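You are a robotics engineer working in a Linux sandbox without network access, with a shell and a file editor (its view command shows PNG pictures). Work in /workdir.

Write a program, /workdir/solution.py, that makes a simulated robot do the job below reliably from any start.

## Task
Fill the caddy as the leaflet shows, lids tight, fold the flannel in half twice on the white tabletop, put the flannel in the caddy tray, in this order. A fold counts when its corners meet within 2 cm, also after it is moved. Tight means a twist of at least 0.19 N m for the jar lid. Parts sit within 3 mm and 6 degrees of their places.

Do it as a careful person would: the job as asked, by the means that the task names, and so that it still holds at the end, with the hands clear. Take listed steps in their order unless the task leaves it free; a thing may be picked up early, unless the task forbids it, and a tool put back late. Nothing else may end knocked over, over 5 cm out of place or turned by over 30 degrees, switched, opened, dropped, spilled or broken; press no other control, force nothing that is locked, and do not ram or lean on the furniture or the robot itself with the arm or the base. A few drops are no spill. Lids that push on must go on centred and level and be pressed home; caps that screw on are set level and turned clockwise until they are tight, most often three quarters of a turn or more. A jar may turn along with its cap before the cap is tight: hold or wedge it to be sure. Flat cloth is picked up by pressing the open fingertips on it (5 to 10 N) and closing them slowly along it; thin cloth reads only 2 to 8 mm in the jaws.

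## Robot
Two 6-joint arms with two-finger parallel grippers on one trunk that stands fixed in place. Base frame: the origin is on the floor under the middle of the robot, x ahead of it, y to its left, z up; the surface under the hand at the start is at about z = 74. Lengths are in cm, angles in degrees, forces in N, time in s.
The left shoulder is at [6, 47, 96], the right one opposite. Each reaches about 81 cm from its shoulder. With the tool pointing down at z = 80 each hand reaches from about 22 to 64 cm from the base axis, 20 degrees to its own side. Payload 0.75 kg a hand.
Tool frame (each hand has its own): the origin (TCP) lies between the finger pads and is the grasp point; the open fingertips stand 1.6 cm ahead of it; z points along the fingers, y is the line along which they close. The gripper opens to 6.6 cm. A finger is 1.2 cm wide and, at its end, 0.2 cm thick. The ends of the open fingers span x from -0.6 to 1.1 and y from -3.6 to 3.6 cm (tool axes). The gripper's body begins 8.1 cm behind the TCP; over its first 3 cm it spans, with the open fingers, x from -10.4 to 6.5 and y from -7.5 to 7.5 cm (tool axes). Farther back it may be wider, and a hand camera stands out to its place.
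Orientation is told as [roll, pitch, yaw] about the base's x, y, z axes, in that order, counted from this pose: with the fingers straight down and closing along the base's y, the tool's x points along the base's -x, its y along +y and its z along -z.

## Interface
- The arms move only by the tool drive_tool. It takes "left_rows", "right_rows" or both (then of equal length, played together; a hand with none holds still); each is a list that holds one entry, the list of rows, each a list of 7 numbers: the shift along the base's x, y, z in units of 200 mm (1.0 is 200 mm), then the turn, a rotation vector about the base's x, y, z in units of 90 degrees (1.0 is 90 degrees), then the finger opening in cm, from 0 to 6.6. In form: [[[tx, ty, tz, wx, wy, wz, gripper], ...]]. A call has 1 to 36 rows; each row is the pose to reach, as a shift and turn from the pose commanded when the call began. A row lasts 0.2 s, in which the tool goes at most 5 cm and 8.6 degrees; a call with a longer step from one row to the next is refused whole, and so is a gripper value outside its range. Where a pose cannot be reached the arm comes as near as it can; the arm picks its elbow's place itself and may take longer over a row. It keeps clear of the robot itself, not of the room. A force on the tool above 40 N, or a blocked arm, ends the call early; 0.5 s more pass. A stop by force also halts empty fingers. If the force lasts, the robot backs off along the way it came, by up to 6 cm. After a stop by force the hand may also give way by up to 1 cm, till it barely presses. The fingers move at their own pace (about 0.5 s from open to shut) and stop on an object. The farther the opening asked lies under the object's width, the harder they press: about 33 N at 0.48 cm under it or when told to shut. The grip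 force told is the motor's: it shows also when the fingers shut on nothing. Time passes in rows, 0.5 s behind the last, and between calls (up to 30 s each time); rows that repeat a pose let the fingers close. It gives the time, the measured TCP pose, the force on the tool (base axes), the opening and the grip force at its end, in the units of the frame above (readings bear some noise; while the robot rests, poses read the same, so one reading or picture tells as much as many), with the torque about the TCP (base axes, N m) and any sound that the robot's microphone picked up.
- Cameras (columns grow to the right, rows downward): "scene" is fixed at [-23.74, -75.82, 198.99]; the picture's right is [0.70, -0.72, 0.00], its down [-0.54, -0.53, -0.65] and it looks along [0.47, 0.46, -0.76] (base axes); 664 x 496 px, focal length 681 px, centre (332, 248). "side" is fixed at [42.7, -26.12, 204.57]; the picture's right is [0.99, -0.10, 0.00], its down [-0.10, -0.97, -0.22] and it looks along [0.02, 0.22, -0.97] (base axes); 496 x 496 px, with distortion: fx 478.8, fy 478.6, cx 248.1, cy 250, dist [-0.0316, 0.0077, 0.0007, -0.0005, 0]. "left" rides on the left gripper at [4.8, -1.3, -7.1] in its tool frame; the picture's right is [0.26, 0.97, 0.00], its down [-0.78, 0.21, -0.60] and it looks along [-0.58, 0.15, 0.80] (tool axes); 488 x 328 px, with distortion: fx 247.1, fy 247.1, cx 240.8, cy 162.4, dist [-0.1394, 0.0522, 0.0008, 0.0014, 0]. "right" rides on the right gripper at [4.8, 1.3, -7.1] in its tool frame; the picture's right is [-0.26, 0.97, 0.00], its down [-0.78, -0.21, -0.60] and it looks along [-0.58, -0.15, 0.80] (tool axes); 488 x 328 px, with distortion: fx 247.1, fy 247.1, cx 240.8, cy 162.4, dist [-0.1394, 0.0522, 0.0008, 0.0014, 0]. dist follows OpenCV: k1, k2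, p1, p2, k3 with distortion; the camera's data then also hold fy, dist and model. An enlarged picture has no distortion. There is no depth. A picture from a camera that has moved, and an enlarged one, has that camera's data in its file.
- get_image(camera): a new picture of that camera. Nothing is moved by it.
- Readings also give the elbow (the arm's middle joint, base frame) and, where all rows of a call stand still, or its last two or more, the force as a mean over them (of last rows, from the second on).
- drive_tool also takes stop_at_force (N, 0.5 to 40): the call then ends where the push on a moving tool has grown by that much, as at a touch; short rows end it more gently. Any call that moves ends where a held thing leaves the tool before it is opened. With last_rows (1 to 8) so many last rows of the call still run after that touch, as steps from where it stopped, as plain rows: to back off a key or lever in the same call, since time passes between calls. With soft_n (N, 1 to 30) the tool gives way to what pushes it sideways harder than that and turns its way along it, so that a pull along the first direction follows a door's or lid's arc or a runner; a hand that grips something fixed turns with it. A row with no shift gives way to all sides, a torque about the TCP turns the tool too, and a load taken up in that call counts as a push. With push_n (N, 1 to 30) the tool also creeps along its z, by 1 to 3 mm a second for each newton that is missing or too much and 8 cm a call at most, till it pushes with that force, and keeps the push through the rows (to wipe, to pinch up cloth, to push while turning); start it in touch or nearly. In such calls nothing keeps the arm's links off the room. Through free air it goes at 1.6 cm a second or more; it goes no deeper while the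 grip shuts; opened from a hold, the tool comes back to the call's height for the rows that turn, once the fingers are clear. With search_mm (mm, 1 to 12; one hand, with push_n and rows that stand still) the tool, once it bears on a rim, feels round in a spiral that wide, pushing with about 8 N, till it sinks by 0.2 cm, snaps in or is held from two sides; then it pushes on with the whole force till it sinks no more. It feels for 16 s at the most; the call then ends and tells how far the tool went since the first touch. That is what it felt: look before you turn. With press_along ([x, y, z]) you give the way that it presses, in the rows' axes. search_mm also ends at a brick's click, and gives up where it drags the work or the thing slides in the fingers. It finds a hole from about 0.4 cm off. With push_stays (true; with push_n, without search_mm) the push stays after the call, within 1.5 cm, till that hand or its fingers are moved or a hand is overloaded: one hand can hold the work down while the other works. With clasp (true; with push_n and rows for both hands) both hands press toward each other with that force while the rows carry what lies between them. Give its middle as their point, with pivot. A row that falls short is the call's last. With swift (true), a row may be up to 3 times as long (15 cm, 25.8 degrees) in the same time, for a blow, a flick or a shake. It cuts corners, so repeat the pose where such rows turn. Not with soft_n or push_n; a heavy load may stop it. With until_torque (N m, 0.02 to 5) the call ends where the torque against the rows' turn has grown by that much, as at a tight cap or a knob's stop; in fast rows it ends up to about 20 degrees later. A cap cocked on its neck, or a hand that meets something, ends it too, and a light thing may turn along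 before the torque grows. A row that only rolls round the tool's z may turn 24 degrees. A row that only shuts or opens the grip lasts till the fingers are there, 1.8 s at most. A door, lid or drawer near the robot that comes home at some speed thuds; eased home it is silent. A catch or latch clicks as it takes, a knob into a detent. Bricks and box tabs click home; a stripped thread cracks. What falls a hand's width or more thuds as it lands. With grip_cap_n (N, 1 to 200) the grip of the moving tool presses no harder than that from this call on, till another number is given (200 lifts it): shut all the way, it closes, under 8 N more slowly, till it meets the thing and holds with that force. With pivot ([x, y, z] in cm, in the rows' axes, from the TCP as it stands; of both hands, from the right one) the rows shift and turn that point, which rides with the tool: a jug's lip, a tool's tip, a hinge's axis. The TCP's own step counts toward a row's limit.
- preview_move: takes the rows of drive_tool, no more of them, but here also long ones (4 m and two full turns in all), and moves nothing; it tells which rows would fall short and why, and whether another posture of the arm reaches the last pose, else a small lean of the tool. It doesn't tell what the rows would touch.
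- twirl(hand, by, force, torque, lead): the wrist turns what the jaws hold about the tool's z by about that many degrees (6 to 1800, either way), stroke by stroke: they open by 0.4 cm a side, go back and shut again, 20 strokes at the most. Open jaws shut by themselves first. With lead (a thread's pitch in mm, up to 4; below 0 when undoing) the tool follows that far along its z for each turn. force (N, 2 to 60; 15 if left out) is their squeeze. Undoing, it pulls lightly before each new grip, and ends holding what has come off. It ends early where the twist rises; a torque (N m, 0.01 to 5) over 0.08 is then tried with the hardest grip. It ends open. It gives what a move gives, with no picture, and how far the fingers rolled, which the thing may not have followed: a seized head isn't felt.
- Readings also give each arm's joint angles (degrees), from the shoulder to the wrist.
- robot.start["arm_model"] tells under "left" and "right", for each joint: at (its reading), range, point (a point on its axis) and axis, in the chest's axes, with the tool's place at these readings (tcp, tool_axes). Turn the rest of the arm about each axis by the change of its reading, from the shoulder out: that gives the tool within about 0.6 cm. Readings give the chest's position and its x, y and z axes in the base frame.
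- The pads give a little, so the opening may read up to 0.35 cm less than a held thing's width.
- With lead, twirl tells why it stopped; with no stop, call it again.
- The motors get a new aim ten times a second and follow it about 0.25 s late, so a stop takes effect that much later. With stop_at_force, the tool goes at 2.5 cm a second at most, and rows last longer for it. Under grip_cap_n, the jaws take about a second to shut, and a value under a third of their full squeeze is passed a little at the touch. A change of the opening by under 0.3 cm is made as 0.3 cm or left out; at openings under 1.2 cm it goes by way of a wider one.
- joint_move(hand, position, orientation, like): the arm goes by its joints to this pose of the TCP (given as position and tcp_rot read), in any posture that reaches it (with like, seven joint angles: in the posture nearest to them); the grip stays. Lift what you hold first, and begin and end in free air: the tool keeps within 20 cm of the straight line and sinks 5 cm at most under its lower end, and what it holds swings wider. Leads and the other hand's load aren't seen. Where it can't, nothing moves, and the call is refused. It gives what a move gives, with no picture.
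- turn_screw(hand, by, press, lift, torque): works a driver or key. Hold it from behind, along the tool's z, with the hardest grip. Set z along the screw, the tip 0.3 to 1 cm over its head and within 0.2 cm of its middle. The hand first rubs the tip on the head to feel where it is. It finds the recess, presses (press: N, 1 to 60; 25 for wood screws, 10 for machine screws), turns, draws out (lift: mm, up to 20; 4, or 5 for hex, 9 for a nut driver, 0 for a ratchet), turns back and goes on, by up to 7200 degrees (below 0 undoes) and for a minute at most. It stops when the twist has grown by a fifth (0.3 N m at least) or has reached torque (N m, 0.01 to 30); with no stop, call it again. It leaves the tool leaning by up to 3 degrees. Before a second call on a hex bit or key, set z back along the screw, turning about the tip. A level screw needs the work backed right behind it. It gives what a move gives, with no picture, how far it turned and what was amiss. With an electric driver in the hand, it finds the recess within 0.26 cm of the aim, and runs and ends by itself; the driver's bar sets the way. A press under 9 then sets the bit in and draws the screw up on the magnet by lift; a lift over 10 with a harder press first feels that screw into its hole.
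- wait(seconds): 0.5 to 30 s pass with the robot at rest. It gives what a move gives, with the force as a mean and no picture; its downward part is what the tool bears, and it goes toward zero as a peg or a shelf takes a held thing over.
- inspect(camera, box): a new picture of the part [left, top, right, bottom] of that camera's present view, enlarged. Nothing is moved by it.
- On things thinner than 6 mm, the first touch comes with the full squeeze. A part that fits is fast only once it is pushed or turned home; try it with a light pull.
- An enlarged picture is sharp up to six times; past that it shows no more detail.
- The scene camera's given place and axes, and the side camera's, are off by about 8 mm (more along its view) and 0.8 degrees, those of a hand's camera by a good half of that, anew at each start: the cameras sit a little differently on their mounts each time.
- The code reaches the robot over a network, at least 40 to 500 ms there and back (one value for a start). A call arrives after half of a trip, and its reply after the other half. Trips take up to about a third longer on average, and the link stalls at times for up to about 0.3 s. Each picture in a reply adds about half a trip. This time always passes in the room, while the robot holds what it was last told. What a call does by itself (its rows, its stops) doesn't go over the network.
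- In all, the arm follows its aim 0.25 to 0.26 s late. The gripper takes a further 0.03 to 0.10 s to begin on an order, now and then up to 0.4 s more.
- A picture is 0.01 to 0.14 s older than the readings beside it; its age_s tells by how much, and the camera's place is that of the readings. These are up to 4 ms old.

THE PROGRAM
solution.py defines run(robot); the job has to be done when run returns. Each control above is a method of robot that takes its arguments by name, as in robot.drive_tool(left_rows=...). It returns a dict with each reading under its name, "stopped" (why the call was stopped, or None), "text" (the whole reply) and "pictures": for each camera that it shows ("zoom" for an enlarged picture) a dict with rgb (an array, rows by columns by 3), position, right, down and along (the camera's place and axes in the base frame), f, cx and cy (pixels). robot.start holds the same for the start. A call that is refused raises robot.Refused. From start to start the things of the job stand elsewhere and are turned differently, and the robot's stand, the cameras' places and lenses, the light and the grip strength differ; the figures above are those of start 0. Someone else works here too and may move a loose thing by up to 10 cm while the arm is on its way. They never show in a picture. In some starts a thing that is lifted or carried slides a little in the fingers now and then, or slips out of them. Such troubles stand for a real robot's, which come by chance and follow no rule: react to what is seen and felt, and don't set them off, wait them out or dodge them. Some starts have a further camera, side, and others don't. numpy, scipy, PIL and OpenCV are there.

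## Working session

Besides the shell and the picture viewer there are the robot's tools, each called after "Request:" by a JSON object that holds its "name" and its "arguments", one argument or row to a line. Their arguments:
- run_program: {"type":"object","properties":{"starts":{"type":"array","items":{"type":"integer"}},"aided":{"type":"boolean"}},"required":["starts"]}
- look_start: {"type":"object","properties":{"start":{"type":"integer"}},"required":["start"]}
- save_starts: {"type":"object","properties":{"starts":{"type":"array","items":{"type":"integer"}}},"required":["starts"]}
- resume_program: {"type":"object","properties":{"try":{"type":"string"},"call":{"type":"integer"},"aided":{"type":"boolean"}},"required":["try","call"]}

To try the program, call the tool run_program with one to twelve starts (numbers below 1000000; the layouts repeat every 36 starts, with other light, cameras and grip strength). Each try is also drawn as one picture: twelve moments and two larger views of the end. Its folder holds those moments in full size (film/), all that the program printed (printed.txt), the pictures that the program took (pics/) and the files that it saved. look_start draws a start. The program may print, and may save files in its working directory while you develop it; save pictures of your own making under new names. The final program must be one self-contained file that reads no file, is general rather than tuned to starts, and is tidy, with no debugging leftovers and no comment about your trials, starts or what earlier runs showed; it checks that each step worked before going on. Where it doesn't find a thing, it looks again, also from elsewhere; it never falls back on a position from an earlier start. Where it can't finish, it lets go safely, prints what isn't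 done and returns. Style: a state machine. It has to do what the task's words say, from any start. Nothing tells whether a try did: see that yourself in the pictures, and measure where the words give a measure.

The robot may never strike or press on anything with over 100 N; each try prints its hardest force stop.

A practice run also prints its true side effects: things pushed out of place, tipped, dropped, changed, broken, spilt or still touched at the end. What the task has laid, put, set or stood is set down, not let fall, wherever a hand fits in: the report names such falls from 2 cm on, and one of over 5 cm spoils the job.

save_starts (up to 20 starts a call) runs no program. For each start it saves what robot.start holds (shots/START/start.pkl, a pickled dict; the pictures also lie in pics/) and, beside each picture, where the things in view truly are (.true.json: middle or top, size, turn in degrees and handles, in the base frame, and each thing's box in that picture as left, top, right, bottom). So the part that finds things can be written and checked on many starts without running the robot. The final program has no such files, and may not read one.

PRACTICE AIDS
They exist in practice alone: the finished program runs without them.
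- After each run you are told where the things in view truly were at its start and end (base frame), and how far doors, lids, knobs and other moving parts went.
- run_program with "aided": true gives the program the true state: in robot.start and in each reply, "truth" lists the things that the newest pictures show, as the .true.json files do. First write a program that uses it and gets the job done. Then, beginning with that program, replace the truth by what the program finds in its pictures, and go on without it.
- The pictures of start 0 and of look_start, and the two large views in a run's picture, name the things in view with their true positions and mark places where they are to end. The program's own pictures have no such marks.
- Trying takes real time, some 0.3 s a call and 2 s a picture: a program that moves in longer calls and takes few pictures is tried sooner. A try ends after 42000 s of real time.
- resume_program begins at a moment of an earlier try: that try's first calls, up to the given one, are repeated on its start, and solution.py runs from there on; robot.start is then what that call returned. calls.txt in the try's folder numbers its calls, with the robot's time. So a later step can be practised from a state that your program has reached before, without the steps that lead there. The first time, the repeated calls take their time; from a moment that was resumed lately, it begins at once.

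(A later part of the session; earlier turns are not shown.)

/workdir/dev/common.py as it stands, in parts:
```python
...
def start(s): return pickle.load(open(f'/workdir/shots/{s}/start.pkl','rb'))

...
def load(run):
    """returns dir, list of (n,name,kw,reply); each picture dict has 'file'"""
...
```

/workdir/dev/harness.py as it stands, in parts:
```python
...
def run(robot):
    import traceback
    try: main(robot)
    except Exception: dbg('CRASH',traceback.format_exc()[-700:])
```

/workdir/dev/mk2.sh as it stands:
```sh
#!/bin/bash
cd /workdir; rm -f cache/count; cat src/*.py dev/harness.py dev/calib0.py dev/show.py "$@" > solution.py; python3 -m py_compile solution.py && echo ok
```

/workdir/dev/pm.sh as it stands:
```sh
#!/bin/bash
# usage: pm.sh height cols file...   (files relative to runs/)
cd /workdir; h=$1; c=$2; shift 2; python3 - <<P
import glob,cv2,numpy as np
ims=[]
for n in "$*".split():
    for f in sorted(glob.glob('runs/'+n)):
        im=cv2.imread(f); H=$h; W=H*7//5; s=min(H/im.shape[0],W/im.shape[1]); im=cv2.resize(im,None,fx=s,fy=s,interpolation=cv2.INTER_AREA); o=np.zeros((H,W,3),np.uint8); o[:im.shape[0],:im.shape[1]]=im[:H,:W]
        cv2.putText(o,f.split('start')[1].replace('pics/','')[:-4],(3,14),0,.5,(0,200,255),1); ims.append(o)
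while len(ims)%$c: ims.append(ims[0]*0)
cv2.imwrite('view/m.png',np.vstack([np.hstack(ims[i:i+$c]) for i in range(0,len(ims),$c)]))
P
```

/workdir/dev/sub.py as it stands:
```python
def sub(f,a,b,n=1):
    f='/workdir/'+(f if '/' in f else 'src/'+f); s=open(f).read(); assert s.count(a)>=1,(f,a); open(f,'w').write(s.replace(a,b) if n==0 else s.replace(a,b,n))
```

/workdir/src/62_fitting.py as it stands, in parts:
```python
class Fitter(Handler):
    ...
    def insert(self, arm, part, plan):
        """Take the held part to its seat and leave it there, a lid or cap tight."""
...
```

```bash
cd /workdir && cat src/77_stowing.py src/90_job.py; cat dev/rs.py dev/exp81.py dev/exp36.py
```

```text
# ---------------------------------------------------------------- putting the flannel into the tray

class Stower(Folder):
    """Takes the packet by its second fold, and carries it hanging into the tray."""

    DEPTH = 5.2

    def scoop_way(self, packet):
        return packet.inward(NEAR), np.array([packet.spot(NEAR, depth) for depth in (-1.0, self.DEPTH)])

    @staticmethod
    def holding_place(packet):
        """How and where the left hand holds the packet down while the right one gets under it."""
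        way, across = packet.inward(NEAR), packet.inward(LEFT)
        return (hand_rotation(heading(across), math.radians(30), heading(across - 0.6 * way)),
                packet.spot(LEFT, 2.4) + 3.0 * way + 0.4 * UP)

    def packet_place(self, packet):
        """Where the packet is to lie for the right hand to get under it; it is left where it is if that will do."""
        def demands(option):
            way, points = self.scoop_way(option)
            return ({self.rig.left: [resting_at(*self.holding_place(option))],
                     self.rig.right: [spatula_at(way, point, Arm.OPEN, 54) for point in points]}, option.border)

        options = [Outline.placed(x, y, yaw, HALF_SHEET, HALF_SHEET)
                   for y in self.LINES + 2 for x, yaw in ((47, 5), (49, 15), (48, 25))]
        return self.first_fit([packet] + options, demands, "take up the flannel")

    def slide_packet(self, packet, goal):
        self.drag(packet, goal, {self.rig.left: (-1, 0, -45, 12)}, Arm.OPEN)

    def clamp_fold(self, packet):
        """Get the right hand's finger under the fold, and close until all four layers are held."""
        rig, (left, right) = self.rig, self.rig.arms
        way, across = packet.inward(NEAR), packet.inward(LEFT)
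        self.come_over({left: shifted(resting_at(*self.holding_place(packet)), 14 * UP + way - 4 * across),
                        right: spatula_at(way, packet.spot(NEAR, 1.0) + 14 * UP, 5.0, 24)}, 5.0)
        packet = self.look_down(right, packet, (NEAR, LEFT))
        way, points = self.scoop_way(packet)
        rig.move(right, spatula_at(way, points[0] + 8 * UP, Arm.OPEN, 48), grip=Arm.OPEN)
        hold, _ = self.land({left: self.holding_place(packet)}, 4.0, 3.0)
        self.slip_under(right, way, points, Arm.OPEN, 54)
        self.rise(hold, 5.0)
        self.scout.park(left)
        spy_stow(self, 'scoop', packet)  #dbg
        for _ in range(3):
            if right.width > 0.46:
                rig.set_grip(right, 1.3, 4)
                self.shut({right: right.q + right.lag}, 1)
                rig.move(right, shifted(right.pose, 0.6 * UP - 0.6 * way), pace=1.0)
                dbg('AGAIN', right.width)  #dbg
        self.check_layers(4, right)
        return packet

    def take_up(self, packet):
        """Take the packet by its fold and lift it till it hangs; returns how far it hangs below the fingertips."""
        arm, packet = self.rig.right, self.clamp_fold(packet)
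        way, hang = packet.inward(NEAR), packet.depth - self.DEPTH + 0.6
        tip, rotation = arm.tip, hand_rotation(heading(way) + math.pi / 2, math.radians(10), heading(way))
        options = [fingertips_at(rotation, at_height(tip, TABLE_Z + hang + 7) - 7 * way - aside * ASIDE)
                   for aside in range(3, 24, 3)]
        high = self.first_fit(options, lambda pose: ({arm: [pose]}, []), "lift the flannel")
        self.rig.move(arm, shifted(arm.pose, 3 * UP - 1.5 * way), high, pace=1.5)
        spy_stow(self, 'hang', hang)  #dbg
        self.check_layers(4, arm)
        return hang

    def tray_track(self, hang):
        """The way along which the packet is drawn into the tray, and the hand's poses."""
        arm, caddy = self.rig.right, self.eyes.caddy
        tray = carry(caddy, [*TRAY_MIDDLE, CADDY_FLOOR + 0.2])

        def track(option):
            way, quarter, lean, outward = option
            rotation = (turn(np.cross(toward(arm.bearing(tray)), UP) * math.radians(outward))
                        @ hand_rotation(heading(way) + quarter * math.pi / 2))
            knots = [(hang + 5, hang + 2.5, lean), (hang + 3, hang, lean), (hang - 2, hang - 3.5, lean), (3, 4, 10),
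                     (1, 0.8, 10), (0, 0.8, 10)]
            return lay_track(rotation, tray + (hang - 8.1) * way, way, knots, (3, 6, 6, 4, 1))

        def effort(option):
            roll = abs(arm.joints_for(track(option)[-1])[5] - arm.q[5])
            return option[2] / 10 + option[3] / 6 + roll / 3 + 2 * abs(option[0] @ caddy[:3, 1]) + 2.5 * option[1]

        options = itertools.product((caddy[:3, 0], -caddy[:3, 0], -caddy[:3, 1]), (1, -1), (10, 22), (0, 8, 16, 24))
        option = self.first_fit(sorted(options, key=effort), lambda option: (
            {arm: track(option)[::-3] + [track(option)[0], shifted(track(option)[-1], 2.1 * option[0] + 0.6 * UP)]}, []),
            "lay the flannel into the tray", self.MARGINS[1:])
        dbg('TRAY', option[0] @ caddy[:3, :2], option[1:])  #dbg
        return option[0], track(option)

    def look_past_cloth(self):
        view = self.eyes.look("right")
        view.clear[cv2.dilate((view.material("purple") > 0.5).astype(np.uint8), np.ones((9, 9), np.uint8)) > 0] = 0
        return view

    def stow(self, packet):
        """Carry the packet into the tray, wherever the caddy now stands. Returns where it should lie."""
        arm = self.rig.right
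        hang = self.take_up(packet)
        self.scout.find_caddy(self.look_past_cloth, 45, 7.0)
        way, track = self.tray_track(hang)
        self.scout.travel(arm, shifted(track[0], 3 * UP), Scout.TRAVEL_Z + hang, pace=2.5)
        self.check_layers(4, arm)
        self.lay({arm: track}, way)
        spy_stow(self, 'tray', way)  #dbg
        x, y, _ = carry(self.eyes.caddy, [*TRAY_MIDDLE, 0.0])
        return Outline.placed(x, y, math.degrees(heading(-way)), HALF_SHEET, HALF_SHEET)

    def tuck_in(self, packet):
        """Slide a packet that lies partly on the tray's rim to the tray's middle. Returns where it should lie."""
        caddy = self.eyes.caddy
        yaw = heading(packet.forward)
        yaw -= wrap(4 * (yaw - heading(caddy[:3, 0]))) / 4
        goal = Outline.placed(*carry(caddy, [*TRAY_MIDDLE, 0.0])[:2], math.degrees(yaw), HALF_SHEET, HALF_SHEET)
        lead = 3.0 * unit(carry(inverse(packet.pose), goal.middle))
        self.drag(packet, goal, {self.rig.right: (*lead[:2], math.degrees(heading(lead)) % 180 - 90, 0)}, Arm.OPEN)
        return goal
# ---------------------------------------------------------------- the job

class Job:
    """The state machine: each state does one step, checks it and returns the next state."""

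    TRIES = 4

    def __init__(self, robot):
        self.robot = robot
        self.rig = Rig(robot)
        self.eyes = Eyes(self.rig)
        self.bench = Bench(self.eyes)
        self.scout = Scout(self.rig, self.eyes, self.bench)
        self.fitter = Fitter(self.rig, self.eyes, self.bench, self.scout)
        self.folder = Stower(self.rig, self.eyes, self.bench, self.scout)
        self.flannel = Outline.placed(47.0, 7.0, 0.0, SHEET, SHEET)
        self.folds = 0
        self.drags = 0
        self.calibrated = False
        self.to_do = list(PARTS)
        self.troubles = 0

    def run(self):
        state = self.choose
        while state:
            try:
                state = state()
            except (Trouble, self.robot.Refused) as trouble:
                print(f"{state.__name__}: {trouble}")
                report_trouble(self, state, trouble)  #dbg
                self.troubles += 1
                state = self.recover if self.troubles < self.TRIES else self.give_up

    def choose(self):
        if not self.calibrated:
            return self.calibrate
        if not self.to_do:
            return self.view_flannel
        part = self.to_do[0]
        if part in self.bench.seated:
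            return self.secure
        if part not in self.bench.loose:
            return self.survey
        in_reach = self.fitter.plan(self.rig.right, part, self.bench.loose[part]).score > 0.7
        return self.seat if in_reach else self.hand_over

    def calibrate(self):
        self.scout.calibrate()
        self.calibrated, self.troubles = True, 0
        return self.choose

    def survey(self):
        self.scout.survey([part for part in self.to_do if part not in self.bench.loose])
        return self.choose

    def hand_over(self):
        """The left hand stands the next part where the right one can take it."""
        arm, part = self.rig.left, self.to_do[0]
        self.scout.locate(arm, part)
        spot, plan = self.fitter.staging(part)
        self.fitter.pick(arm, part, plan)
        self.fitter.set_down(arm, part, spot, plan)
        return self.seat

    def seat(self):
        arm, part = self.rig.right, self.to_do[0]
        self.scout.locate(arm, part)
        plan = self.fitter.plan(arm, part, self.bench.loose[part])
        if plan.score < -0.3:
            raise Trouble(f"the right hand cannot take the {part.name} to its seat")
        self.fitter.pick(arm, part, plan)
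        self.fitter.insert(arm, part, plan)
        return self.secure

    def secure(self):
        """Tighten the part if it is a lid or cap, and see that it sits right."""
        part = self.to_do[0]
        if part is LID:
            self.fitter.tighten_lid()
        elif part is CAP:
            self.fitter.press_cap()
        else:
            self.scout.travel(self.rig.right, shifted(self.fitter.on_top, 2.5 * UP), self.fitter.on_top[2, 3] + 2.0)
        if not self.fitter.is_seated(part):
            raise Trouble(f"the {part.name} does not sit right")
        tell(self.robot, self.eyes, NAME[part])  #dbg
        self.to_do.pop(0)
        self.troubles = 0
        return self.choose

    def view_flannel(self):
        """See how the flannel lies; that tells what is to be done with it next."""
        expected = self.flannel
        stowed = self.in_tray(expected.middle)
        if stowed:
            self.scout.find_caddy(self.folder.look_past_cloth, 45)
        self.flannel = self.folder.find(expected, TABLE_Z + 0.1 + 0.15 * expected.folds + CADDY_FLOOR * stowed)
        if self.flannel.folds < expected.folds:
            raise Trouble("the flannel does not lie as it was laid")
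        if self.flannel.folds > self.folds:
            self.troubles = self.drags = 0
        self.folds = self.flannel.folds
        if self.folds == 2 and self.in_tray(self.flannel.middle):
            return self.finish if self.in_tray(self.flannel.corners) else self.tuck_in
        return (self.fold_once, self.fold_twice, self.stow)[self.folds]

    def in_tray(self, points):
        return bool(np.abs(carry(inverse(self.eyes.caddy), points)[..., :2] - TRAY_MIDDLE).max() < TRAY_HALF + 0.3)

    def in_place(self, goal, drag):
        """Whether the flannel lies at the goal; if not, it is dragged there and has to be viewed again."""
        if goal is self.flannel or self.drags and self.flannel.lies_as(goal, 1.5 * self.drags, 4.0 * self.drags):
            return True
        if self.drags == self.TRIES:
            raise Trouble("the flannel does not follow the fingers")
        self.drags += 1
        drag(self.flannel, goal)
        self.flannel = goal
        return False

    def fold_once(self):
        if self.in_place(self.folder.sheet_place(), self.folder.spread):
            self.flannel = self.folder.fold_sheet(self.flannel)
        return self.view_flannel

    def fold_twice(self):
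        if self.in_place(self.folder.strip_place(), self.folder.turn_strip):
            self.flannel = self.folder.fold_strip(self.flannel)
        return self.view_flannel

    def stow(self):
        if self.in_place(self.folder.packet_place(self.flannel), self.folder.slide_packet):
            self.flannel = self.folder.stow(self.flannel)
        return self.view_flannel

    def tuck_in(self):
        self.drags += 1
        if self.drags > self.TRIES:
            raise Trouble("the flannel does not follow the fingers")
        self.flannel = self.folder.tuck_in(self.flannel)
        return self.view_flannel

    def recover(self):
        """Empty the hands and lift them; what was being handled has to be looked for anew."""
        self.empty_hands()
        self.lift_hands()
        if self.to_do:
            self.bench.loose.pop(self.to_do[0], None)
        return self.choose

    def empty_hands(self):
        if self.to_do:
            self.fitter.put_back()
        else:
            self.folder.put_down()

    def lift_hands(self):
        for arm in self.rig.arms:
            if arm.place[2] < Scout.TRAVEL_Z:
                self.rig.set_grip(arm, min(arm.width + 1.0, Arm.OPEN))
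                self.rig.move(arm, shifted(arm.pose, (Scout.TRAVEL_Z - arm.place[2]) * UP), pace=1.5)

    def give_up(self):
        for step in (self.empty_hands, self.lift_hands):
            try:
                step()
            except (Trouble, self.robot.Refused) as trouble:
                print(f"while letting go: {trouble}")
        steps = ["fold the flannel once", "fold it again", "put it in the tray"][self.folds:]
        print("not done: " + ", ".join([f"seat the {part.name}" for part in self.to_do] + steps))

    def finish(self):
        self.lift_hands()
        print("done")


def run(robot):
    Job(robot).run()
def resumed_cloth(raw):
    """finds the run and call that this resume starts from, and restores the job from its log"""
    import glob,re
    want=np.array(raw.start['right_position']+raw.start['left_position']); best=(9,)
    for run in open('/workdir/cache/sources').read().split():
        for d in glob.glob('/workdir/runs/%s'%run):
            f=open(d+'/log.pkl','rb'); last=None
            try:
                while True:
                    k,name,_,e=_pk.load(f); last=e if 'right_position' in e else last
                    best=min(best,(length(np.array(last['right_position']+last['left_position'])-want)+abs(last['t']-raw.start['t'])/300,-k,d.split('/')[-1]))
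            except EOFError: pass
    _,n,run=best; n=-n; robot,job=resumed_job(raw,run); job.to_do=[]; job.bench.seated=list(PARTS); job.eyes.look('scene'); c=robot.truth['caddy']
    if length(job.eyes.caddy[:2,3]-c['centre'][:2])>1.5: job.eyes.caddy=table_pose(*c['centre'][:2],c['yaw'])
    for l in open('/workdir/runs/%s/debug.txt'%run):
        if l.startswith('SEEN'):
            w=l.replace('[',' ').replace(']',' ').split()
            if int(w[1])<=n+1: job.folds=int(w[2]); job.flannel=Outline.placed(*map(float,w[3:6]),SHEET/(1+(job.folds>0)),SHEET/(1+(job.folds>1))); job.drags=int(job.folds==1 and abs(float(w[5]))>45)
    dbg('FROM',run,n,best[0]); return robot,job
def main(raw):
    robot,job=resumed_cloth(raw); rig=job.rig; left,right=rig.arms; F=job.folder; left.grip=right.grip=0.0; v=counter()
    across=unit(at_height(right.tip-left.tip,0)); along=unit(at_height(right.pose[:3,1],0)); along*=np.sign(along[0]); aside=np.cross(UP,along)
    jpg('R',job.eyes.look('right')); jpg('L',job.eyes.look('left')); job.eyes.look('scene')
    C=np.array(robot.truth['flannel']['own_corners']); o=np.argsort(-C[:,2]); E0=C[o][2:].mean(0); M=np.stack([along,aside,UP],1)
    def spy(s):
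        C=np.array(robot.truth['flannel']['own_corners'])[o]; E=C[2:].mean(0)
        dbg('>',s,'spread %.2f'%length(C[:,None]-C).max(),'Q-E',((C[:2]-E)@M).round(1).tolist(),'E',((E-E0)@M)[:2].round(1),'low',right.lowest-74,left.lowest-74)
    spy('v%d'%v)
    def left_out():
        begin=left.pose; upper, widths = begin[:3, 1] * np.sign(begin[2, 1]), [1.0, 1.5] + [2.0] * 7
        rig.play({left: left.commands([left.joints_for(shifted(begin, width / 2 * upper + 0.7 * max(k - 2, 0) * aside)) for k, width in enumerate(widths)])}, {left: widths}); spy('L')
    left_out()
    rise,wipe=eval(open('/workdir/cache/var').read())[v]
    begin=right.pose; widths=[1,2,3,4,5,6]
    rig.play({right: right.commands([right.joints_for(shifted(begin, rise * k * UP + 0.5 * (k + 1) * along)) for k in range(6)])}, {right: widths}); spy('open')
    if wipe: rig.move(right,shifted(right.pose,wipe*along+0.1*UP),pace=.6); spy('wipe')
    rig.move_all({arm: shifted(arm.pose, 7 * UP + sign * 2 * aside - along) for arm, sign in ((left, 1), (right, -1))}, 1.5); spy('end')
def main(robot):
    robot=Logged(robot); job=Job(robot); cached_calibration(robot,job.rig,job.eyes,job.scout); job.calibrated=True; job.run()
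    job.scout.park(job.rig.right); job.eyes.look('scene'); tell(robot,job.eyes,*NAME.values())
```

Request:
{"name": "resume_program", "arguments": {
  "try": "127_start3633",
  "call": 561,
  "aided": true
}}

```text
start 3633: the program ran to its end; ended at 936 s after 0 calls; force stops 0; side effects: flannel is still touched; picture: runs/128_start3633/film.png
truly, at the start (base frame, cm): caddy middle [46.9, -31.1, 75.5], turned 70.0 degrees; soaking jar middle [32.6, 27.9, 76.8], turned -9.0 degrees; ring sieve middle [32.9, 40.0, 76.3], turned 20.0 degrees; silver wash bottle middle [48.6, 54.3, 78.5], turned 135.0 degrees; eye loupe middle [44.2, 34.2, 76.2], turned -122.0 degrees; ring brush middle [26.3, 32.2, 78.5], turned -59.0 degrees; jar lid middle [54.0, 41.6, 74.7], turned 42.0 degrees; bottle cap middle [50.0, 23.3, 75.0], turned -127.0 degrees; flannel middle [47.0, 6.3, 74.2], its own corners [[30.8, 19.1, 74.1], [33.6, -9.3, 74.3], [63.2, -6.6, 74.1], [60.5, 21.9, 74.1]], 97% lying open; white tabletop top [56.2, 7.5, 74.0], turned -90.0 degrees; caddy tray top [42.6, -29.5, 74.8], turned 70.0 degrees
truly, at the end (base frame, cm): caddy middle [46.9, -31.1, 75.5], turned 70.0 degrees; soaking jar middle [54.1, -40.4, 77.6], turned 21.0 degrees; ring sieve middle [54.2, -40.4, 77.5], turned -77.0 degrees; silver wash bottle middle [58.4, -34.5, 79.3], turned 55.0 degrees; eye loupe middle [60.8, -28.2, 77.0], turned 38.0 degrees; ring brush middle [54.9, -29.7, 79.3], turned -179.0 degrees; jar lid middle [54.1, -40.4, 80.0], turned 141.0 degrees; bottle cap middle [58.4, -34.5, 83.4], turned 178.0 degrees; flannel middle [43.4, 1.2, 74.7], its own corners [[51.6, -4.1, 74.1], [46.8, -4.9, 78.3], [47.1, -4.1, 78.4], [51.7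, -4.5, 74.3]], 26% lying open; white tabletop top [56.2, 7.5, 74.0], turned -90.0 degrees; caddy tray top [42.6, -29.5, 74.8], turned 70.0 degrees; leaflet middle [77.1, -5.0, 87.3], turned -91.0 degrees
[ WARN:0@1123.282] global loadsave.cpp:275 findDecoder imread_('/workdir/runs/127_start3633/pics/000_scene.png'): can't open/read file: check file path/integrity
```

```bash
cd /workdir && cat runs/128_start3633/printed.txt | tail -20; cat runs/128_start3633/debug.txt | tail; ls runs/127_start3633 runs/128_start3633; grep -n "def resumed_job" -A28 dev/harness.py dev/calib0.py dev/show.py
```

```text
[ WARN:0@1123.282] global loadsave.cpp:275 findDecoder imread_('/workdir/runs/127_start3633/pics/000_scene.png'): can't open/read file: check file path/integrity
CRASH left,right=rig.arms; F=job.folder; left.grip=right.grip=0.0; v=counter()
              ~~~~~~~~~~~~~^^^^^
  File "solution.py", line 2456, in resumed_cloth
    _,n,run=best; n=-n; robot,job=resumed_job(raw,run); job.to_do=[]; job.bench.seated=list(PARTS); job.eyes.look('scene'); c=robot.truth['caddy']
                                  ~~~~~~~~~~~^^^^^^^^^
  File "solution.py", line 2372, in resumed_job
    for c,p in robot.start['pictures'].items(): p['rgb']=cv2.imread('/workdir/runs/%s/pics/000_%s.png'%(run,c))[:,:,::-1]
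                                                         ~~~~~~~~~~~~~~~~~~~~~~~~~~~~~~~~~~~~~~~~~~~~~~~~~~~~~~^^^^^^^^^^
TypeError: 'NoneType' object is not subscriptable

runs/127_start3633:
001_pick_jar.jpg
001_pick_jar.pk
002_hold_jar.jpg
002_hold_jar.pk
003_hold_jar.jpg
003_hold_jar.pk
004_pick_jar.jpg
004_pick_jar.pk
005_hold_jar.jpg
005_hold_jar.pk
006_hold_jar.jpg
006_hold_jar.pk
007_hold_jar.jpg
007_hold_jar.pk
008_caddy_.jpg
008_caddy_.pk
009_done_jar.jpg
009_done_jar.pk
010_caddy_.jpg
010_caddy_.pk
011_pick_sieve.jpg
011_pick_sieve.pk
012_hold_sieve.jpg
012_hold_sieve.pk
013_hold_sieve.jpg
013_hold_sieve.pk
014_pick_sieve.jpg
014_pick_sieve.pk
015_hold_sieve.jpg
015_hold_sieve.pk
016_hold_sieve.jpg
016_hold_sieve.pk
017_hold_sieve.jpg
017_hold_sieve.pk
018_caddy_.jpg
018_caddy_.pk
019_done_sieve.jpg
019_done_sieve.pk
020_caddy_.jpg
020_caddy_.pk
021_pick_lid.jpg
021_pick_lid.pk
022_hold_lid.jpg
022_hold_lid.pk
023_hold_lid.jpg
023_hold_lid.pk
024_pick_lid.jpg
024_pick_lid.pk
025_hold_lid.jpg
025_hold_lid.pk
026_hold_lid.jpg
026_hold_lid.pk
027_hold_lid.jpg
027_hold_lid.pk
028_caddy_.jpg
028_caddy_.pk
029_done_lid.jpg
029_done_lid.pk
030_caddy_.jpg
030_caddy_.pk
031_pick_bottle.jpg
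031_pick_bottle.pk
032_hold_bottle.jpg
032_hold_bottle.pk
033_hold_bottle.jpg
033_hold_bottle.pk
034_pick_bottle.jpg
034_pick_bottle.pk
035_hold_bottle.jpg
035_hold_bottle.pk
036_hold_bottle.jpg
036_hold_bottle.pk
037_hold_bottle.jpg
037_hold_bottle.pk
038_caddy_.jpg
038_caddy_.pk
039_done_bottle.jpg
039_done_bottle.pk
040_caddy_.jpg
040_caddy_.pk
041_pick_cap.jpg
041_pick_cap.pk
042_hold_cap.jpg
042_hold_cap.pk
043_hold_cap.jpg
043_hold_cap.pk
044_pick_cap.jpg
044_pick_cap.pk
045_hold_cap.jpg
045_hold_cap.pk
046_hold_cap.jpg
046_hold_cap.pk
047_hold_cap.jpg
047_hold_cap.pk
048_caddy_.jpg
048_caddy_.pk
049_done_cap.jpg
049_done_cap.pk
050_caddy_.jpg
050_caddy_.pk
051_pick_loupe.jpg
051_pick_loupe.pk
052_hold_loupe.jpg
052_hold_loupe.pk
053_hold_loupe.jpg
053_hold_loupe.pk
054_pick_loupe.jpg
054_pick_loupe.pk
055_hold_loupe.jpg
055_hold_loupe.pk
056_hold_loupe.jpg
056_hold_loupe.pk
057_hold_loupe.jpg
057_hold_loupe.pk
058_caddy_.jpg
058_caddy_.pk
059_done_loupe.jpg
059_done_loupe.pk
060_caddy_.jpg
060_caddy_.pk
061_pick_brush.jpg
061_pick_brush.pk
062_hold_brush.jpg
062_hold_brush.pk
063_hold_brush.jpg
063_hold_brush.pk
064_pick_brush.jpg
064_pick_brush.pk
065_hold_brush.jpg
065_hold_brush.pk
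066_hold_brush.jpg
066_hold_brush.pk
067_hold_brush.jpg
067_hold_brush.pk
068_caddy_.jpg
068_caddy_.pk
069_done_brush.jpg
069_done_brush.pk
070_caddy_.jpg
070_caddy_.pk
back.jpg
calls.txt
clamp.jpg
debug.txt
end.jpg
film.png
grip.jpg
hang.jpg
laid.jpg
log.pkl
printed.txt
ramp.jpg
scoop.jpg
solution.py
tray.jpg

runs/128_start3633:
calls.txt
debug.txt
film
film.png
log.pkl
pics
printed.txt
solution.py
dev/calib0.py:16:def resumed_job(raw,run):
dev/calib0.py-17-    robot=Logged(raw); now=robot.start; robot.start=_pk.load(open('/workdir/runs/%s/log.pkl'%run,'rb'))[3]
dev/calib0.py-18-    for c,p in robot.start['pictures'].items(): p['rgb']=cv2.imread('/workdir/runs/%s/pics/000_%s.png'%(run,c))[:,:,::-1]
dev/calib0.py-19-    job=Job(robot); cached_calibration(robot,job.rig,job.eyes,job.scout); job.calibrated=True
dev/calib0.py-20-    for a in job.rig.arms: a.read(now); a.lag=a.slack(a.q)[0]; a.grip=min(a.width,6.6)
dev/calib0.py-21-    return robot,job
```

```bash
cd /workdir && cat dev/harness.py dev/calib0.py; cat dev/show.py | cut -c1-260
```

```text
# ---- development harness (never part of the final program) ----
import pickle as _pk, time as _tm, os as _os
class Logged:
    def __init__(self, robot):
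        self._r = robot; self.start = robot.start; self.Refused = robot.Refused
        self.n = 0; self.truth = {}
        self._f = open('log.pkl', 'wb')
        self._put('start', {}, robot.start)
    def _put(self, name, kw, r):
        d = {k: v for k, v in r.items() if k != 'pictures'}
        d['pictures'] = {c: {k: v for k, v in p.items() if k != 'rgb'} for c, p in r.get('pictures', {}).items()}
        for t in r.get('truth') or []: self.truth[t['name']] = t
        _pk.dump((self.n, name, kw, d), self._f); self._f.flush()
    def __getattr__(self, name):
        fn = getattr(self._r, name)
        def call(**kw):
            self.n += 1
            try: r = fn(**kw)
            except self.Refused as e:
                self._put(name, kw, {'refused': str(e)}); raise
            self._put(name, kw, r)
            return r
        return call
_dbg = open('debug.txt', 'w')
def dbg(*a):
    with np.printoptions(precision=2, suppress=True, linewidth=200):
        print(*[round(float(x), 2) if isinstance(x, (float, np.floating)) else x for x in a], file=_dbg, flush=True)

def run(robot):
    import traceback
    try: main(robot)
    except Exception: dbg('CRASH',traceback.format_exc()[-700:])
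def cached_calibration(robot,rig,eyes,scout):
    key='/workdir/cache/c2_'+'_'.join(str(v) for v in robot.start['left_position']+robot.start['right_position'])
    if _os.path.exists(key):
        eyes.errors,eyes.caddy=_pk.load(open(key,'rb'))
        for arm,errors in zip(rig.arms,eyes.errors.reshape(2,12)): arm.zero,arm.mount=np.radians(errors[:6]),arm.given_mount@nudge(errors[6:])
    else:
        for k in range(3):
            try: scout.calibrate(); break
            except Trouble as e: dbg('TROUBLE',e)
        _pk.dump((eyes.errors,eyes.caddy),open(key,'wb'))
def counter():
    f='/workdir/cache/count'; import fcntl
    with open(f,'a+') as h:
        fcntl.flock(h,fcntl.LOCK_EX); h.seek(0); n=len(h.read()); h.write('x')
    return n
def resumed_job(raw,run):
    robot=Logged(raw); now=robot.start; robot.start=_pk.load(open('/workdir/runs/%s/log.pkl'%run,'rb'))[3]
    for c,p in robot.start['pictures'].items(): p['rgb']=cv2.imread('/workdir/runs/%s/pics/000_%s.png'%(run,c))[:,:,::-1]
    job=Job(robot); cached_calibration(robot,job.rig,job.eyes,job.scout); job.calibrated=True
    for a in job.rig.arms: a.read(now); a.lag=a.slack(a.q)[0]; a.grip=min(a.width,6.6)
    return robot,job
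_shown=[0]
def show(name,view,part,pose):
    im=(np.clip(view.image,0,1.1)**.8/1.08*255).astype(np.uint8)[:,:,::-1].copy()
    e=part.edges(view,pose) if part else caddy_edges(view,pose); uv=view.project(carry(pose,e.points)); c=sample(view.clear,uv)
    for p,k in zip(uv,c):
        if k>.5: cv2.circle(im,tuple(int(round(x)) for x in p),1,(0,0,255) if part is not SIEVE else (0,255,0),-1)
    _shown[0]+=1; n='%03d_%s_%s'%(_shown[0],name,part.name if part else ''); cv2.imwrite(n+'.jpg',im)
    d=dict(vars(view)); d['maps']={}; d['image']=d['image'].astype(np.float16); d.pop('features'); d['clear']=d['clear'].astype(np.uint8); _pk.dump((d,pose),open(n+'.pk','wb'))
NAME={JAR:'soaking jar',SIEVE:'ring sieve',LID:'jar lid',BOTTLE:'silver wash bottle',CAP:'bottle cap',LOUPE:'eye loupe',BRUSH:'ring brush'}
def tell(robot,eyes,*names):
    T=robot.truth
    if 'caddy' not in T: return
    c=T['caddy']; M=inverse(table_pose(*c['centre'][:2],c['yaw']))
    for n in names:
        t=T.get(n)
        if t: dbg('TRUE',n,carry(M,t['centre']),t['centre'],t.get('tilt'),t.get('foot_top_z'))
def spin(robot):
    T=robot.truth
    return ((T['soaking jar']['yaw']-T['jar lid']['yaw'])%360,T['jar lid']['yaw']) if 'jar lid' in T and 'soaking jar' in T else ''
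def report_trouble(job,state,trouble):
    dbg(''); dbg('TROUBLE',job.robot.n,state.__name__,trouble,[(a.place,a.width) for a in job.rig.arms])
    if job.eyes.caddy is not None:
        for c in ('left','right','scene'): show('trouble',job.eyes.look(c),None,job.eyes.caddy)
    if job.to_do and job.to_do[0] in NAME: tell(job.robot,job.eyes,NAME[job.to_do[0]])
def jpg(name,view): cv2.imwrite(name+'.jpg',(np.clip(view.image,0,1.1)**.8/1.08*255).astype(np.uint8)[:,:,::-1])
def spy_outline(me,o,seen,points):
    robot=me.rig.robot; T=getattr(robot,'truth',{}).get('flannel'); s=''
    if T:
        C=np.array(T['own_corners']); D=length(C[:,None]-C); s='true '+('gaps %s'%np.sort(D[np.triu_indices(4,1)])[:2].round(1) if o.folds==1 else 'spread %.2f x %s y %s'%(D.max(),*((C-C.mean(0))@o.pose[:3,:2])[np.argsort(-C[:,2])].round(1).T) if o.folds==2 el
    dbg('SEEN',robot.n,o.folds,table_values(o.pose).round(1),o.sides.round(1),seen.round(1),s)
def zoom(me,name,cam='scene',at=None,r=14):
    robot=me.rig.robot
    if cam=='scene' and 'side' in robot.start['pictures']:
        p=robot.start['pictures']['side']; d=at-np.array(p['position']); z=d@p['along']; u,v,k=p['cx']+p['f']*(d@p['right'])/z,p['cy']+p['f']*(d@p['down'])/z,p['f']*r/z
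        cv2.imwrite(name+'.jpg',robot.inspect(camera='side',box=[int(u-k*4/3),int(v-k),int(u+k*4/3),int(v+k)])['pictures']['zoom']['rgb'][:,:,::-1])
    else: jpg(name,me.eyes.look(cam,at,r) if cam=='scene' else me.eyes.look(cam))
def spy_fold(me,label,what=None):
    robot=me.rig.robot; L,R=me.rig.arms
    if 'flannel' not in getattr(robot,'truth',{}): return
    if isinstance(what,Arm): zoom(me,label,what.side)
    elif label in('back','laid','end','hang','tray'): zoom(me,label,at=R.tip*[1,1,0]+[{'back':10}.get(label,-5),6*(label!='tray'),75],r=17)
    C=np.array(robot.truth['flannel']['own_corners']); f=lambda v:' '.join('%.1f'%x for x in v)
    if label=='begin':
        i=np.argsort(C[:,0]); me._o=[*sorted(i[:2],key=lambda k:-C[k,2]),*sorted(i[2:],key=lambda k:-C[k,2])]; me._T=C[me._o]; _dbg.write('\nF2'); return
    C=C[me._o]; Q,E=C[:2].mean(0),C[2:].mean(0)
    if label in('grip','ramp'): s='%.2f Q %s'%(L.width,f((Q-me._T[:2].mean(0))[:2]))
    elif label=='clamp': s='%.2f Q-tip %s d %s'%(R.width,f(Q-R.tip),f(C[0]-C[1]))
    elif label=='back': s='E %s'%f(E[:2])
    elif label=='seen': s='err %s yaw %.0f'%(f((what.corners[3]-E)[:2]),math.degrees(heading(-what.inward(LEFT)))); me._E=E
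    elif label=='laid': s='Q-tip %s Emoved %s'%(f(Q-R.tip),f((E-me._E)[:2]))
    else: s='SPREAD %.2f Q-E %s Emoved %s'%(length(C[:,None]-C).max(),f(Q-E),f((E-me._E)[:2]))
    _dbg.write(' | %s %s'%(label,s)+'\n'*(label=='end')); _dbg.flush()
def spy_stow(me,label,what):
    robot=me.rig.robot; R=me.rig.right
    if 'flannel' not in getattr(robot,'truth',{}): return
    zoom(me,label,'right') if label=='scoop' else zoom(me,label,at=R.tip*[1,1,0]+[0,0,78],r=18)
    C=np.array(robot.truth['flannel']['own_corners']); f=lambda v:' '.join('%.1f'%x for x in v)
    if label=='scoop': me._u=np.argsort(-C[:,2])
    C=C[me._u]
    if label=='scoop': s='%.2f pushed %s'%(R.width,f((C-what.spot(FAR,0))@what.inward(NEAR)))
    elif label=='hang': s='%.1f true %s'%(what,f(R.tip[2]-C[:,2]))
    else: c=robot.truth['caddy']; P=table_pose(*c['centre'][:2],c['yaw']); D=C-carry(P,[*TRAY_MIDDLE,0]); s='SPREAD %.2f along %s side %s z %.1f'%(length(C[:,None]-C).max(),f(-D@what),f(D@np.cross(UP,what)),C[:,2].max()-74)
    _dbg.write(' | %s %s'%(label,s)+'\n'*(label=='tray')); _dbg.flush()
def spy_slide(me,arm):
    robot=me.rig.robot
    if 'flannel' not in getattr(robot,'truth',{}) or me.rig.left.grip<1 or arm.side=='left': return
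    C0=np.array(robot.truth['flannel']['own_corners']); zoom(me,'slid',arm.side); C=np.array(robot.truth['flannel']['own_corners'])
    _dbg.write(' | slid moved %s'%(C-C0)[np.argsort(-C[:,2]),:2].round(1).tolist())
```

Request:
{"name": "save_starts", "arguments": {
  "starts": [3602,3604,3605,3611,3612,3613,3614,3617,3624,3628,3633]
}}

```text
shots/3602: start.pkl, pics/000_scene.true.json, pics/000_right.true.json, pics/000_left.true.json, pics/000_side.true.json
shots/3604: start.pkl, pics/000_scene.true.json, pics/000_right.true.json, pics/000_left.true.json, pics/000_side.true.json
shots/3605: start.pkl, pics/000_scene.true.json, pics/000_right.true.json, pics/000_left.true.json, pics/000_side.true.json
shots/3611: start.pkl, pics/000_scene.true.json, pics/000_right.true.json, pics/000_left.true.json, pics/000_side.true.json
shots/3612: start.pkl, pics/000_scene.true.json, pics/000_right.true.json, pics/000_left.true.json, pics/000_side.true.json
shots/3613: start.pkl, pics/000_scene.true.json, pics/000_right.true.json, pics/000_left.true.json, pics/000_side.true.json
shots/3614: start.pkl, pics/000_scene.true.json, pics/000_right.true.json, pics/000_left.true.json, pics/000_side.true.json
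shots/3617: start.pkl, pics/000_scene.true.json, pics/000_right.true.json, pics/000_left.true.json, pics/000_side.true.json
shots/3624: start.pkl, pics/000_scene.true.json, pics/000_right.true.json, pics/000_left.true.json, pics/000_side.true.json
shots/3628: start.pkl, pics/000_scene.true.json, pics/000_right.true.json, pics/000_left.true.json, pics/000_side.true.json
shots/3633: start.pkl, pics/000_scene.true.json, pics/000_right.true.json, pics/000_left.true.json, pics/000_side.true.json
```

```bash
cd /workdir && python3 - <<'E'
import sys; sys.path.insert(0,'dev')
from sub import sub
sub('dev/calib0.py',"""    for c,p in robot.start['pictures'].items(): p['rgb']=cv2.imread('/workdir/runs/%s/pics/000_%s.png'%(run,c))[:,:,::-1]
""","""    for c,p in robot.start['pictures'].items():
        f='/workdir/runs/%s/pics/000_%s.png'%(run,c)
        p['rgb']=cv2.imread(f)[:,:,::-1] if _os.path.exists(f) else _pk.load(open('/workdir/shots/%s/start.pkl'%run.split('start')[1],'rb'))['pictures'][c]['rgb']
""")
E
dev/mk2.sh dev/rs.py dev/exp81.py; df -h /workdir | tail -1
```

```text
ok
/dev/vda        252G  6.4G   75G   8% /
```

Request:
{"name": "resume_program", "arguments": {
  "try": "127_start3633",
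  "call": 561,
  "aided": true
}}

```text
start 3633: the program ran to its end; ended at 944 s after 8 calls; force stops 0; side effects: none; picture: runs/130_start3633/film.png
truly, at the start (base frame, cm): caddy middle [46.9, -31.1, 75.5], turned 70.0 degrees; soaking jar middle [32.6, 27.9, 76.8], turned -9.0 degrees; ring sieve middle [32.9, 40.0, 76.3], turned 20.0 degrees; silver wash bottle middle [48.6, 54.3, 78.5], turned 135.0 degrees; eye loupe middle [44.2, 34.2, 76.2], turned -122.0 degrees; ring brush middle [26.3, 32.2, 78.5], turned -59.0 degrees; jar lid middle [54.0, 41.6, 74.7], turned 42.0 degrees; bottle cap middle [50.0, 23.3, 75.0], turned -127.0 degrees; flannel middle [47.0, 6.3, 74.2], its own corners [[30.8, 19.1, 74.1], [33.6, -9.3, 74.3], [63.2, -6.6, 74.1], [60.5, 21.9, 74.1]], 97% lying open; white tabletop top [56.2, 7.5, 74.0], turned -90.0 degrees; caddy tray top [42.6, -29.5, 74.8], turned 70.0 degrees
truly, at the end (base frame, cm): caddy middle [46.9, -31.1, 75.5], turned 70.0 degrees; soaking jar middle [54.1, -40.4, 77.6], turned 21.0 degrees; silver wash bottle middle [58.4, -34.5, 79.3], turned 55.0 degrees; eye loupe middle [60.8, -28.2, 77.0], turned 38.0 degrees; ring brush middle [54.9, -29.7, 79.3], turned -179.0 degrees; jar lid middle [54.1, -40.4, 80.0], turned 141.0 degrees; bottle cap middle [58.4, -34.5, 83.4], turned 178.0 degrees; flannel middle [47.6, -1.7, 74.6], its own corners [[55.6, -6.2, 74.1], [55.1, -7.9, 75.3], [55.3, -7.7, 74.5], [55.8, -6.6, 74.3]], 26% lying open; white tabletop top [56.2, 7.5, 74.0], turned -90.0 degrees; caddy tray top [42.6, -29.5, 74.8], turned 70.0 degrees; leaflet middle [77.1, -5.0, 87.3], turned -91.0 degrees
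```

Request:
{"name": "resume_program", "arguments": {
  "try": "127_start3633",
  "call": 561,
  "aided": true
}}

```text
start 3633: the program ran to its end; ended at 943 s after 7 calls; force stops 0; side effects: none; picture: runs/131_start3633/film.png
truly, at the start (base frame, cm): caddy middle [46.9, -31.1, 75.5], turned 70.0 degrees; soaking jar middle [32.6, 27.9, 76.8], turned -9.0 degrees; ring sieve middle [32.9, 40.0, 76.3], turned 20.0 degrees; silver wash bottle middle [48.6, 54.3, 78.5], turned 135.0 degrees; eye loupe middle [44.2, 34.2, 76.2], turned -122.0 degrees; ring brush middle [26.3, 32.2, 78.5], turned -59.0 degrees; jar lid middle [54.0, 41.6, 74.7], turned 42.0 degrees; bottle cap middle [50.0, 23.3, 75.0], turned -127.0 degrees; flannel middle [47.0, 6.3, 74.2], its own corners [[30.8, 19.1, 74.1], [33.6, -9.3, 74.3], [63.2, -6.6, 74.1], [60.5, 21.9, 74.1]], 97% lying open; white tabletop top [56.2, 7.5, 74.0], turned -90.0 degrees; caddy tray top [42.6, -29.5, 74.8], turned 70.0 degrees
truly, at the end (base frame, cm): caddy middle [46.9, -31.1, 75.5], turned 70.0 degrees; soaking jar middle [54.1, -40.4, 77.6], turned 21.0 degrees; silver wash bottle middle [58.4, -34.5, 79.3], turned 55.0 degrees; eye loupe middle [60.8, -28.2, 77.0], turned 38.0 degrees; ring brush middle [54.9, -29.7, 79.3], turned -179.0 degrees; jar lid middle [54.1, -40.4, 80.0], turned 141.0 degrees; bottle cap middle [58.4, -34.5, 83.4], turned 178.0 degrees; flannel middle [46.0, -1.3, 74.6], its own corners [[53.7, -6.3, 74.1], [53.2, -7.9, 75.3], [53.3, -7.8, 74.6], [53.9, -6.6, 74.2]], 26% lying open; white tabletop top [56.2, 7.5, 74.0], turned -90.0 degrees; caddy tray top [42.6, -29.5, 74.8], turned 70.0 degrees; leaflet middle [77.1, -5.0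, 87.3], turned -91.0 degrees
```

Request:
{"name": "resume_program", "arguments": {
  "try": "127_start3633",
  "call": 561,
  "aided": true
}}

```text
start 3633: the program ran to its end; ended at 943 s after 7 calls; force stops 0; side effects: none; picture: runs/132_start3633/film.png
truly, at the start (base frame, cm): caddy middle [46.9, -31.1, 75.5], turned 70.0 degrees; soaking jar middle [32.6, 27.9, 76.8], turned -9.0 degrees; ring sieve middle [32.9, 40.0, 76.3], turned 20.0 degrees; silver wash bottle middle [48.6, 54.3, 78.5], turned 135.0 degrees; eye loupe middle [44.2, 34.2, 76.2], turned -122.0 degrees; ring brush middle [26.3, 32.2, 78.5], turned -59.0 degrees; jar lid middle [54.0, 41.6, 74.7], turned 42.0 degrees; bottle cap middle [50.0, 23.3, 75.0], turned -127.0 degrees; flannel middle [47.0, 6.3, 74.2], its own corners [[30.8, 19.1, 74.1], [33.6, -9.3, 74.3], [63.2, -6.6, 74.1], [60.5, 21.9, 74.1]], 97% lying open; white tabletop top [56.2, 7.5, 74.0], turned -90.0 degrees; caddy tray top [42.6, -29.5, 74.8], turned 70.0 degrees
truly, at the end (base frame, cm): caddy middle [46.9, -31.1, 75.5], turned 70.0 degrees; soaking jar middle [54.1, -40.4, 77.6], turned 21.0 degrees; silver wash bottle middle [58.4, -34.5, 79.3], turned 55.0 degrees; eye loupe middle [60.8, -28.2, 77.0], turned 38.0 degrees; ring brush middle [54.9, -29.7, 79.3], turned -179.0 degrees; jar lid middle [54.1, -40.4, 80.0], turned 141.0 degrees; bottle cap middle [58.4, -34.5, 83.4], turned 178.0 degrees; flannel middle [45.1, -0.3, 74.5], its own corners [[52.8, -5.4, 74.1], [52.1, -7.0, 75.4], [52.4, -6.9, 74.5], [53.0, -5.7, 74.2]], 26% lying open; white tabletop top [56.2, 7.5, 74.0], turned -90.0 degrees; caddy tray top [42.6, -29.5, 74.8], turned 70.0 degrees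; leaflet middle [77.1, -5.0, 87.3], turned -91.0 degrees
```

Request:
{"name": "resume_program", "arguments": {
  "try": "127_start3633",
  "call": 561,
  "aided": true
}}

```text
start 3633: the program ran to its end; ended at 944 s after 8 calls; force stops 0; side effects: none; picture: runs/133_start3633/film.png
truly, at the start (base frame, cm): caddy middle [46.9, -31.1, 75.5], turned 70.0 degrees; soaking jar middle [32.6, 27.9, 76.8], turned -9.0 degrees; ring sieve middle [32.9, 40.0, 76.3], turned 20.0 degrees; silver wash bottle middle [48.6, 54.3, 78.5], turned 135.0 degrees; eye loupe middle [44.2, 34.2, 76.2], turned -122.0 degrees; ring brush middle [26.3, 32.2, 78.5], turned -59.0 degrees; jar lid middle [54.0, 41.6, 74.7], turned 42.0 degrees; bottle cap middle [50.0, 23.3, 75.0], turned -127.0 degrees; flannel middle [47.0, 6.3, 74.2], its own corners [[30.8, 19.1, 74.1], [33.6, -9.3, 74.3], [63.2, -6.6, 74.1], [60.5, 21.9, 74.1]], 97% lying open; white tabletop top [56.2, 7.5, 74.0], turned -90.0 degrees; caddy tray top [42.6, -29.5, 74.8], turned 70.0 degrees
truly, at the end (base frame, cm): caddy middle [46.9, -31.1, 75.5], turned 70.0 degrees; soaking jar middle [54.1, -40.4, 77.6], turned 21.0 degrees; silver wash bottle middle [58.4, -34.5, 79.3], turned 55.0 degrees; eye loupe middle [60.8, -28.2, 77.0], turned 38.0 degrees; ring brush middle [54.9, -29.7, 79.3], turned -179.0 degrees; jar lid middle [54.1, -40.4, 80.0], turned 141.0 degrees; bottle cap middle [58.4, -34.5, 83.4], turned 178.0 degrees; flannel middle [46.8, -2.0, 74.5], its own corners [[54.8, -6.4, 74.1], [54.6, -8.0, 74.7], [54.7, -7.9, 74.3], [55.0, -6.7, 74.3]], 26% lying open; white tabletop top [56.2, 7.5, 74.0], turned -90.0 degrees; caddy tray top [42.6, -29.5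, 74.8], turned 70.0 degrees; leaflet middle [77.1, -5.0, 87.3], turned -91.0 degrees
```

```bash
cd /workdir; for r in 129 130 131 132; do grep -E '^>|CRASH' -A0 runs/${r}_*/debug.txt; done; dev/pm.sh 330 2 129_start3633/R.jpg 129_start3633/L.jpg 127_start3633/laid.jpg 127_start3633/end.jpg
```

```text
> v0 spread 6.35 Q-E [[-4.5, 0.7, 4.2], [-4.8, -0.1, 4.1]] E [0. 0.] low 0.89 0.65
> L spread 6.13 Q-E [[-4.1, -0.1, 4.2], [-4.5, -0.9, 4.0]] E [ 0.4 -0.2] low 0.92 0.2
> open spread 2.55 Q-E [[-0.5, -1.2, 1.1], [-1.0, -1.2, 1.8]] E [ 1.5 -1.2] low 0.35 0.21
> wipe spread 2.32 Q-E [[-0.4, -1.3, 0.4], [-0.8, -1.3, 1.6]] E [ 3.5 -1.3] low 0.21 0.2
> end spread 2.14 Q-E [[-0.5, -1.3, 0.3], [-0.7, -1.4, 1.1]] E [ 3.8 -2.5] low 6.04 6.09
> v1 spread 6.35 Q-E [[-4.5, 0.7, 4.2], [-4.8, -0.1, 4.1]] E [0. 0.] low 0.89 0.65
> L spread 6.13 Q-E [[-4.1, -0.1, 4.2], [-4.5, -0.9, 4.0]] E [ 0.4 -0.2] low 0.92 0.2
> open spread 2.62 Q-E [[-0.5, -1.2, 1.3], [-1.0, -1.3, 1.9]] E [ 1.5 -1.1] low 0.36 0.21
> end spread 2.06 Q-E [[-0.6, -1.3, 0.4], [-0.7, -1.4, 1.1]] E [ 1.9 -2.4] low 6.16 6.13
> v2 spread 6.35 Q-E [[-4.5, 0.7, 4.2], [-4.8, -0.1, 4.1]] E [0. 0.] low 0.89 0.65
> L spread 6.13 Q-E [[-4.1, -0.1, 4.2], [-4.5, -0.9, 4.0]] E [ 0.4 -0.2] low 0.92 0.2
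> open spread 2.18 Q-E [[-0.6, -1.3, 0.4], [-0.9, -1.4, 1.2]] E [ 1.1 -1.4] low 1.18 0.21
> end spread 2.18 Q-E [[-0.6, -1.3, 0.3], [-0.9, -1.4, 1.2]] E [ 1.1 -1.4] low 6.97 6.13grep: runs/129_*/debug.txt: No such file or directory
```

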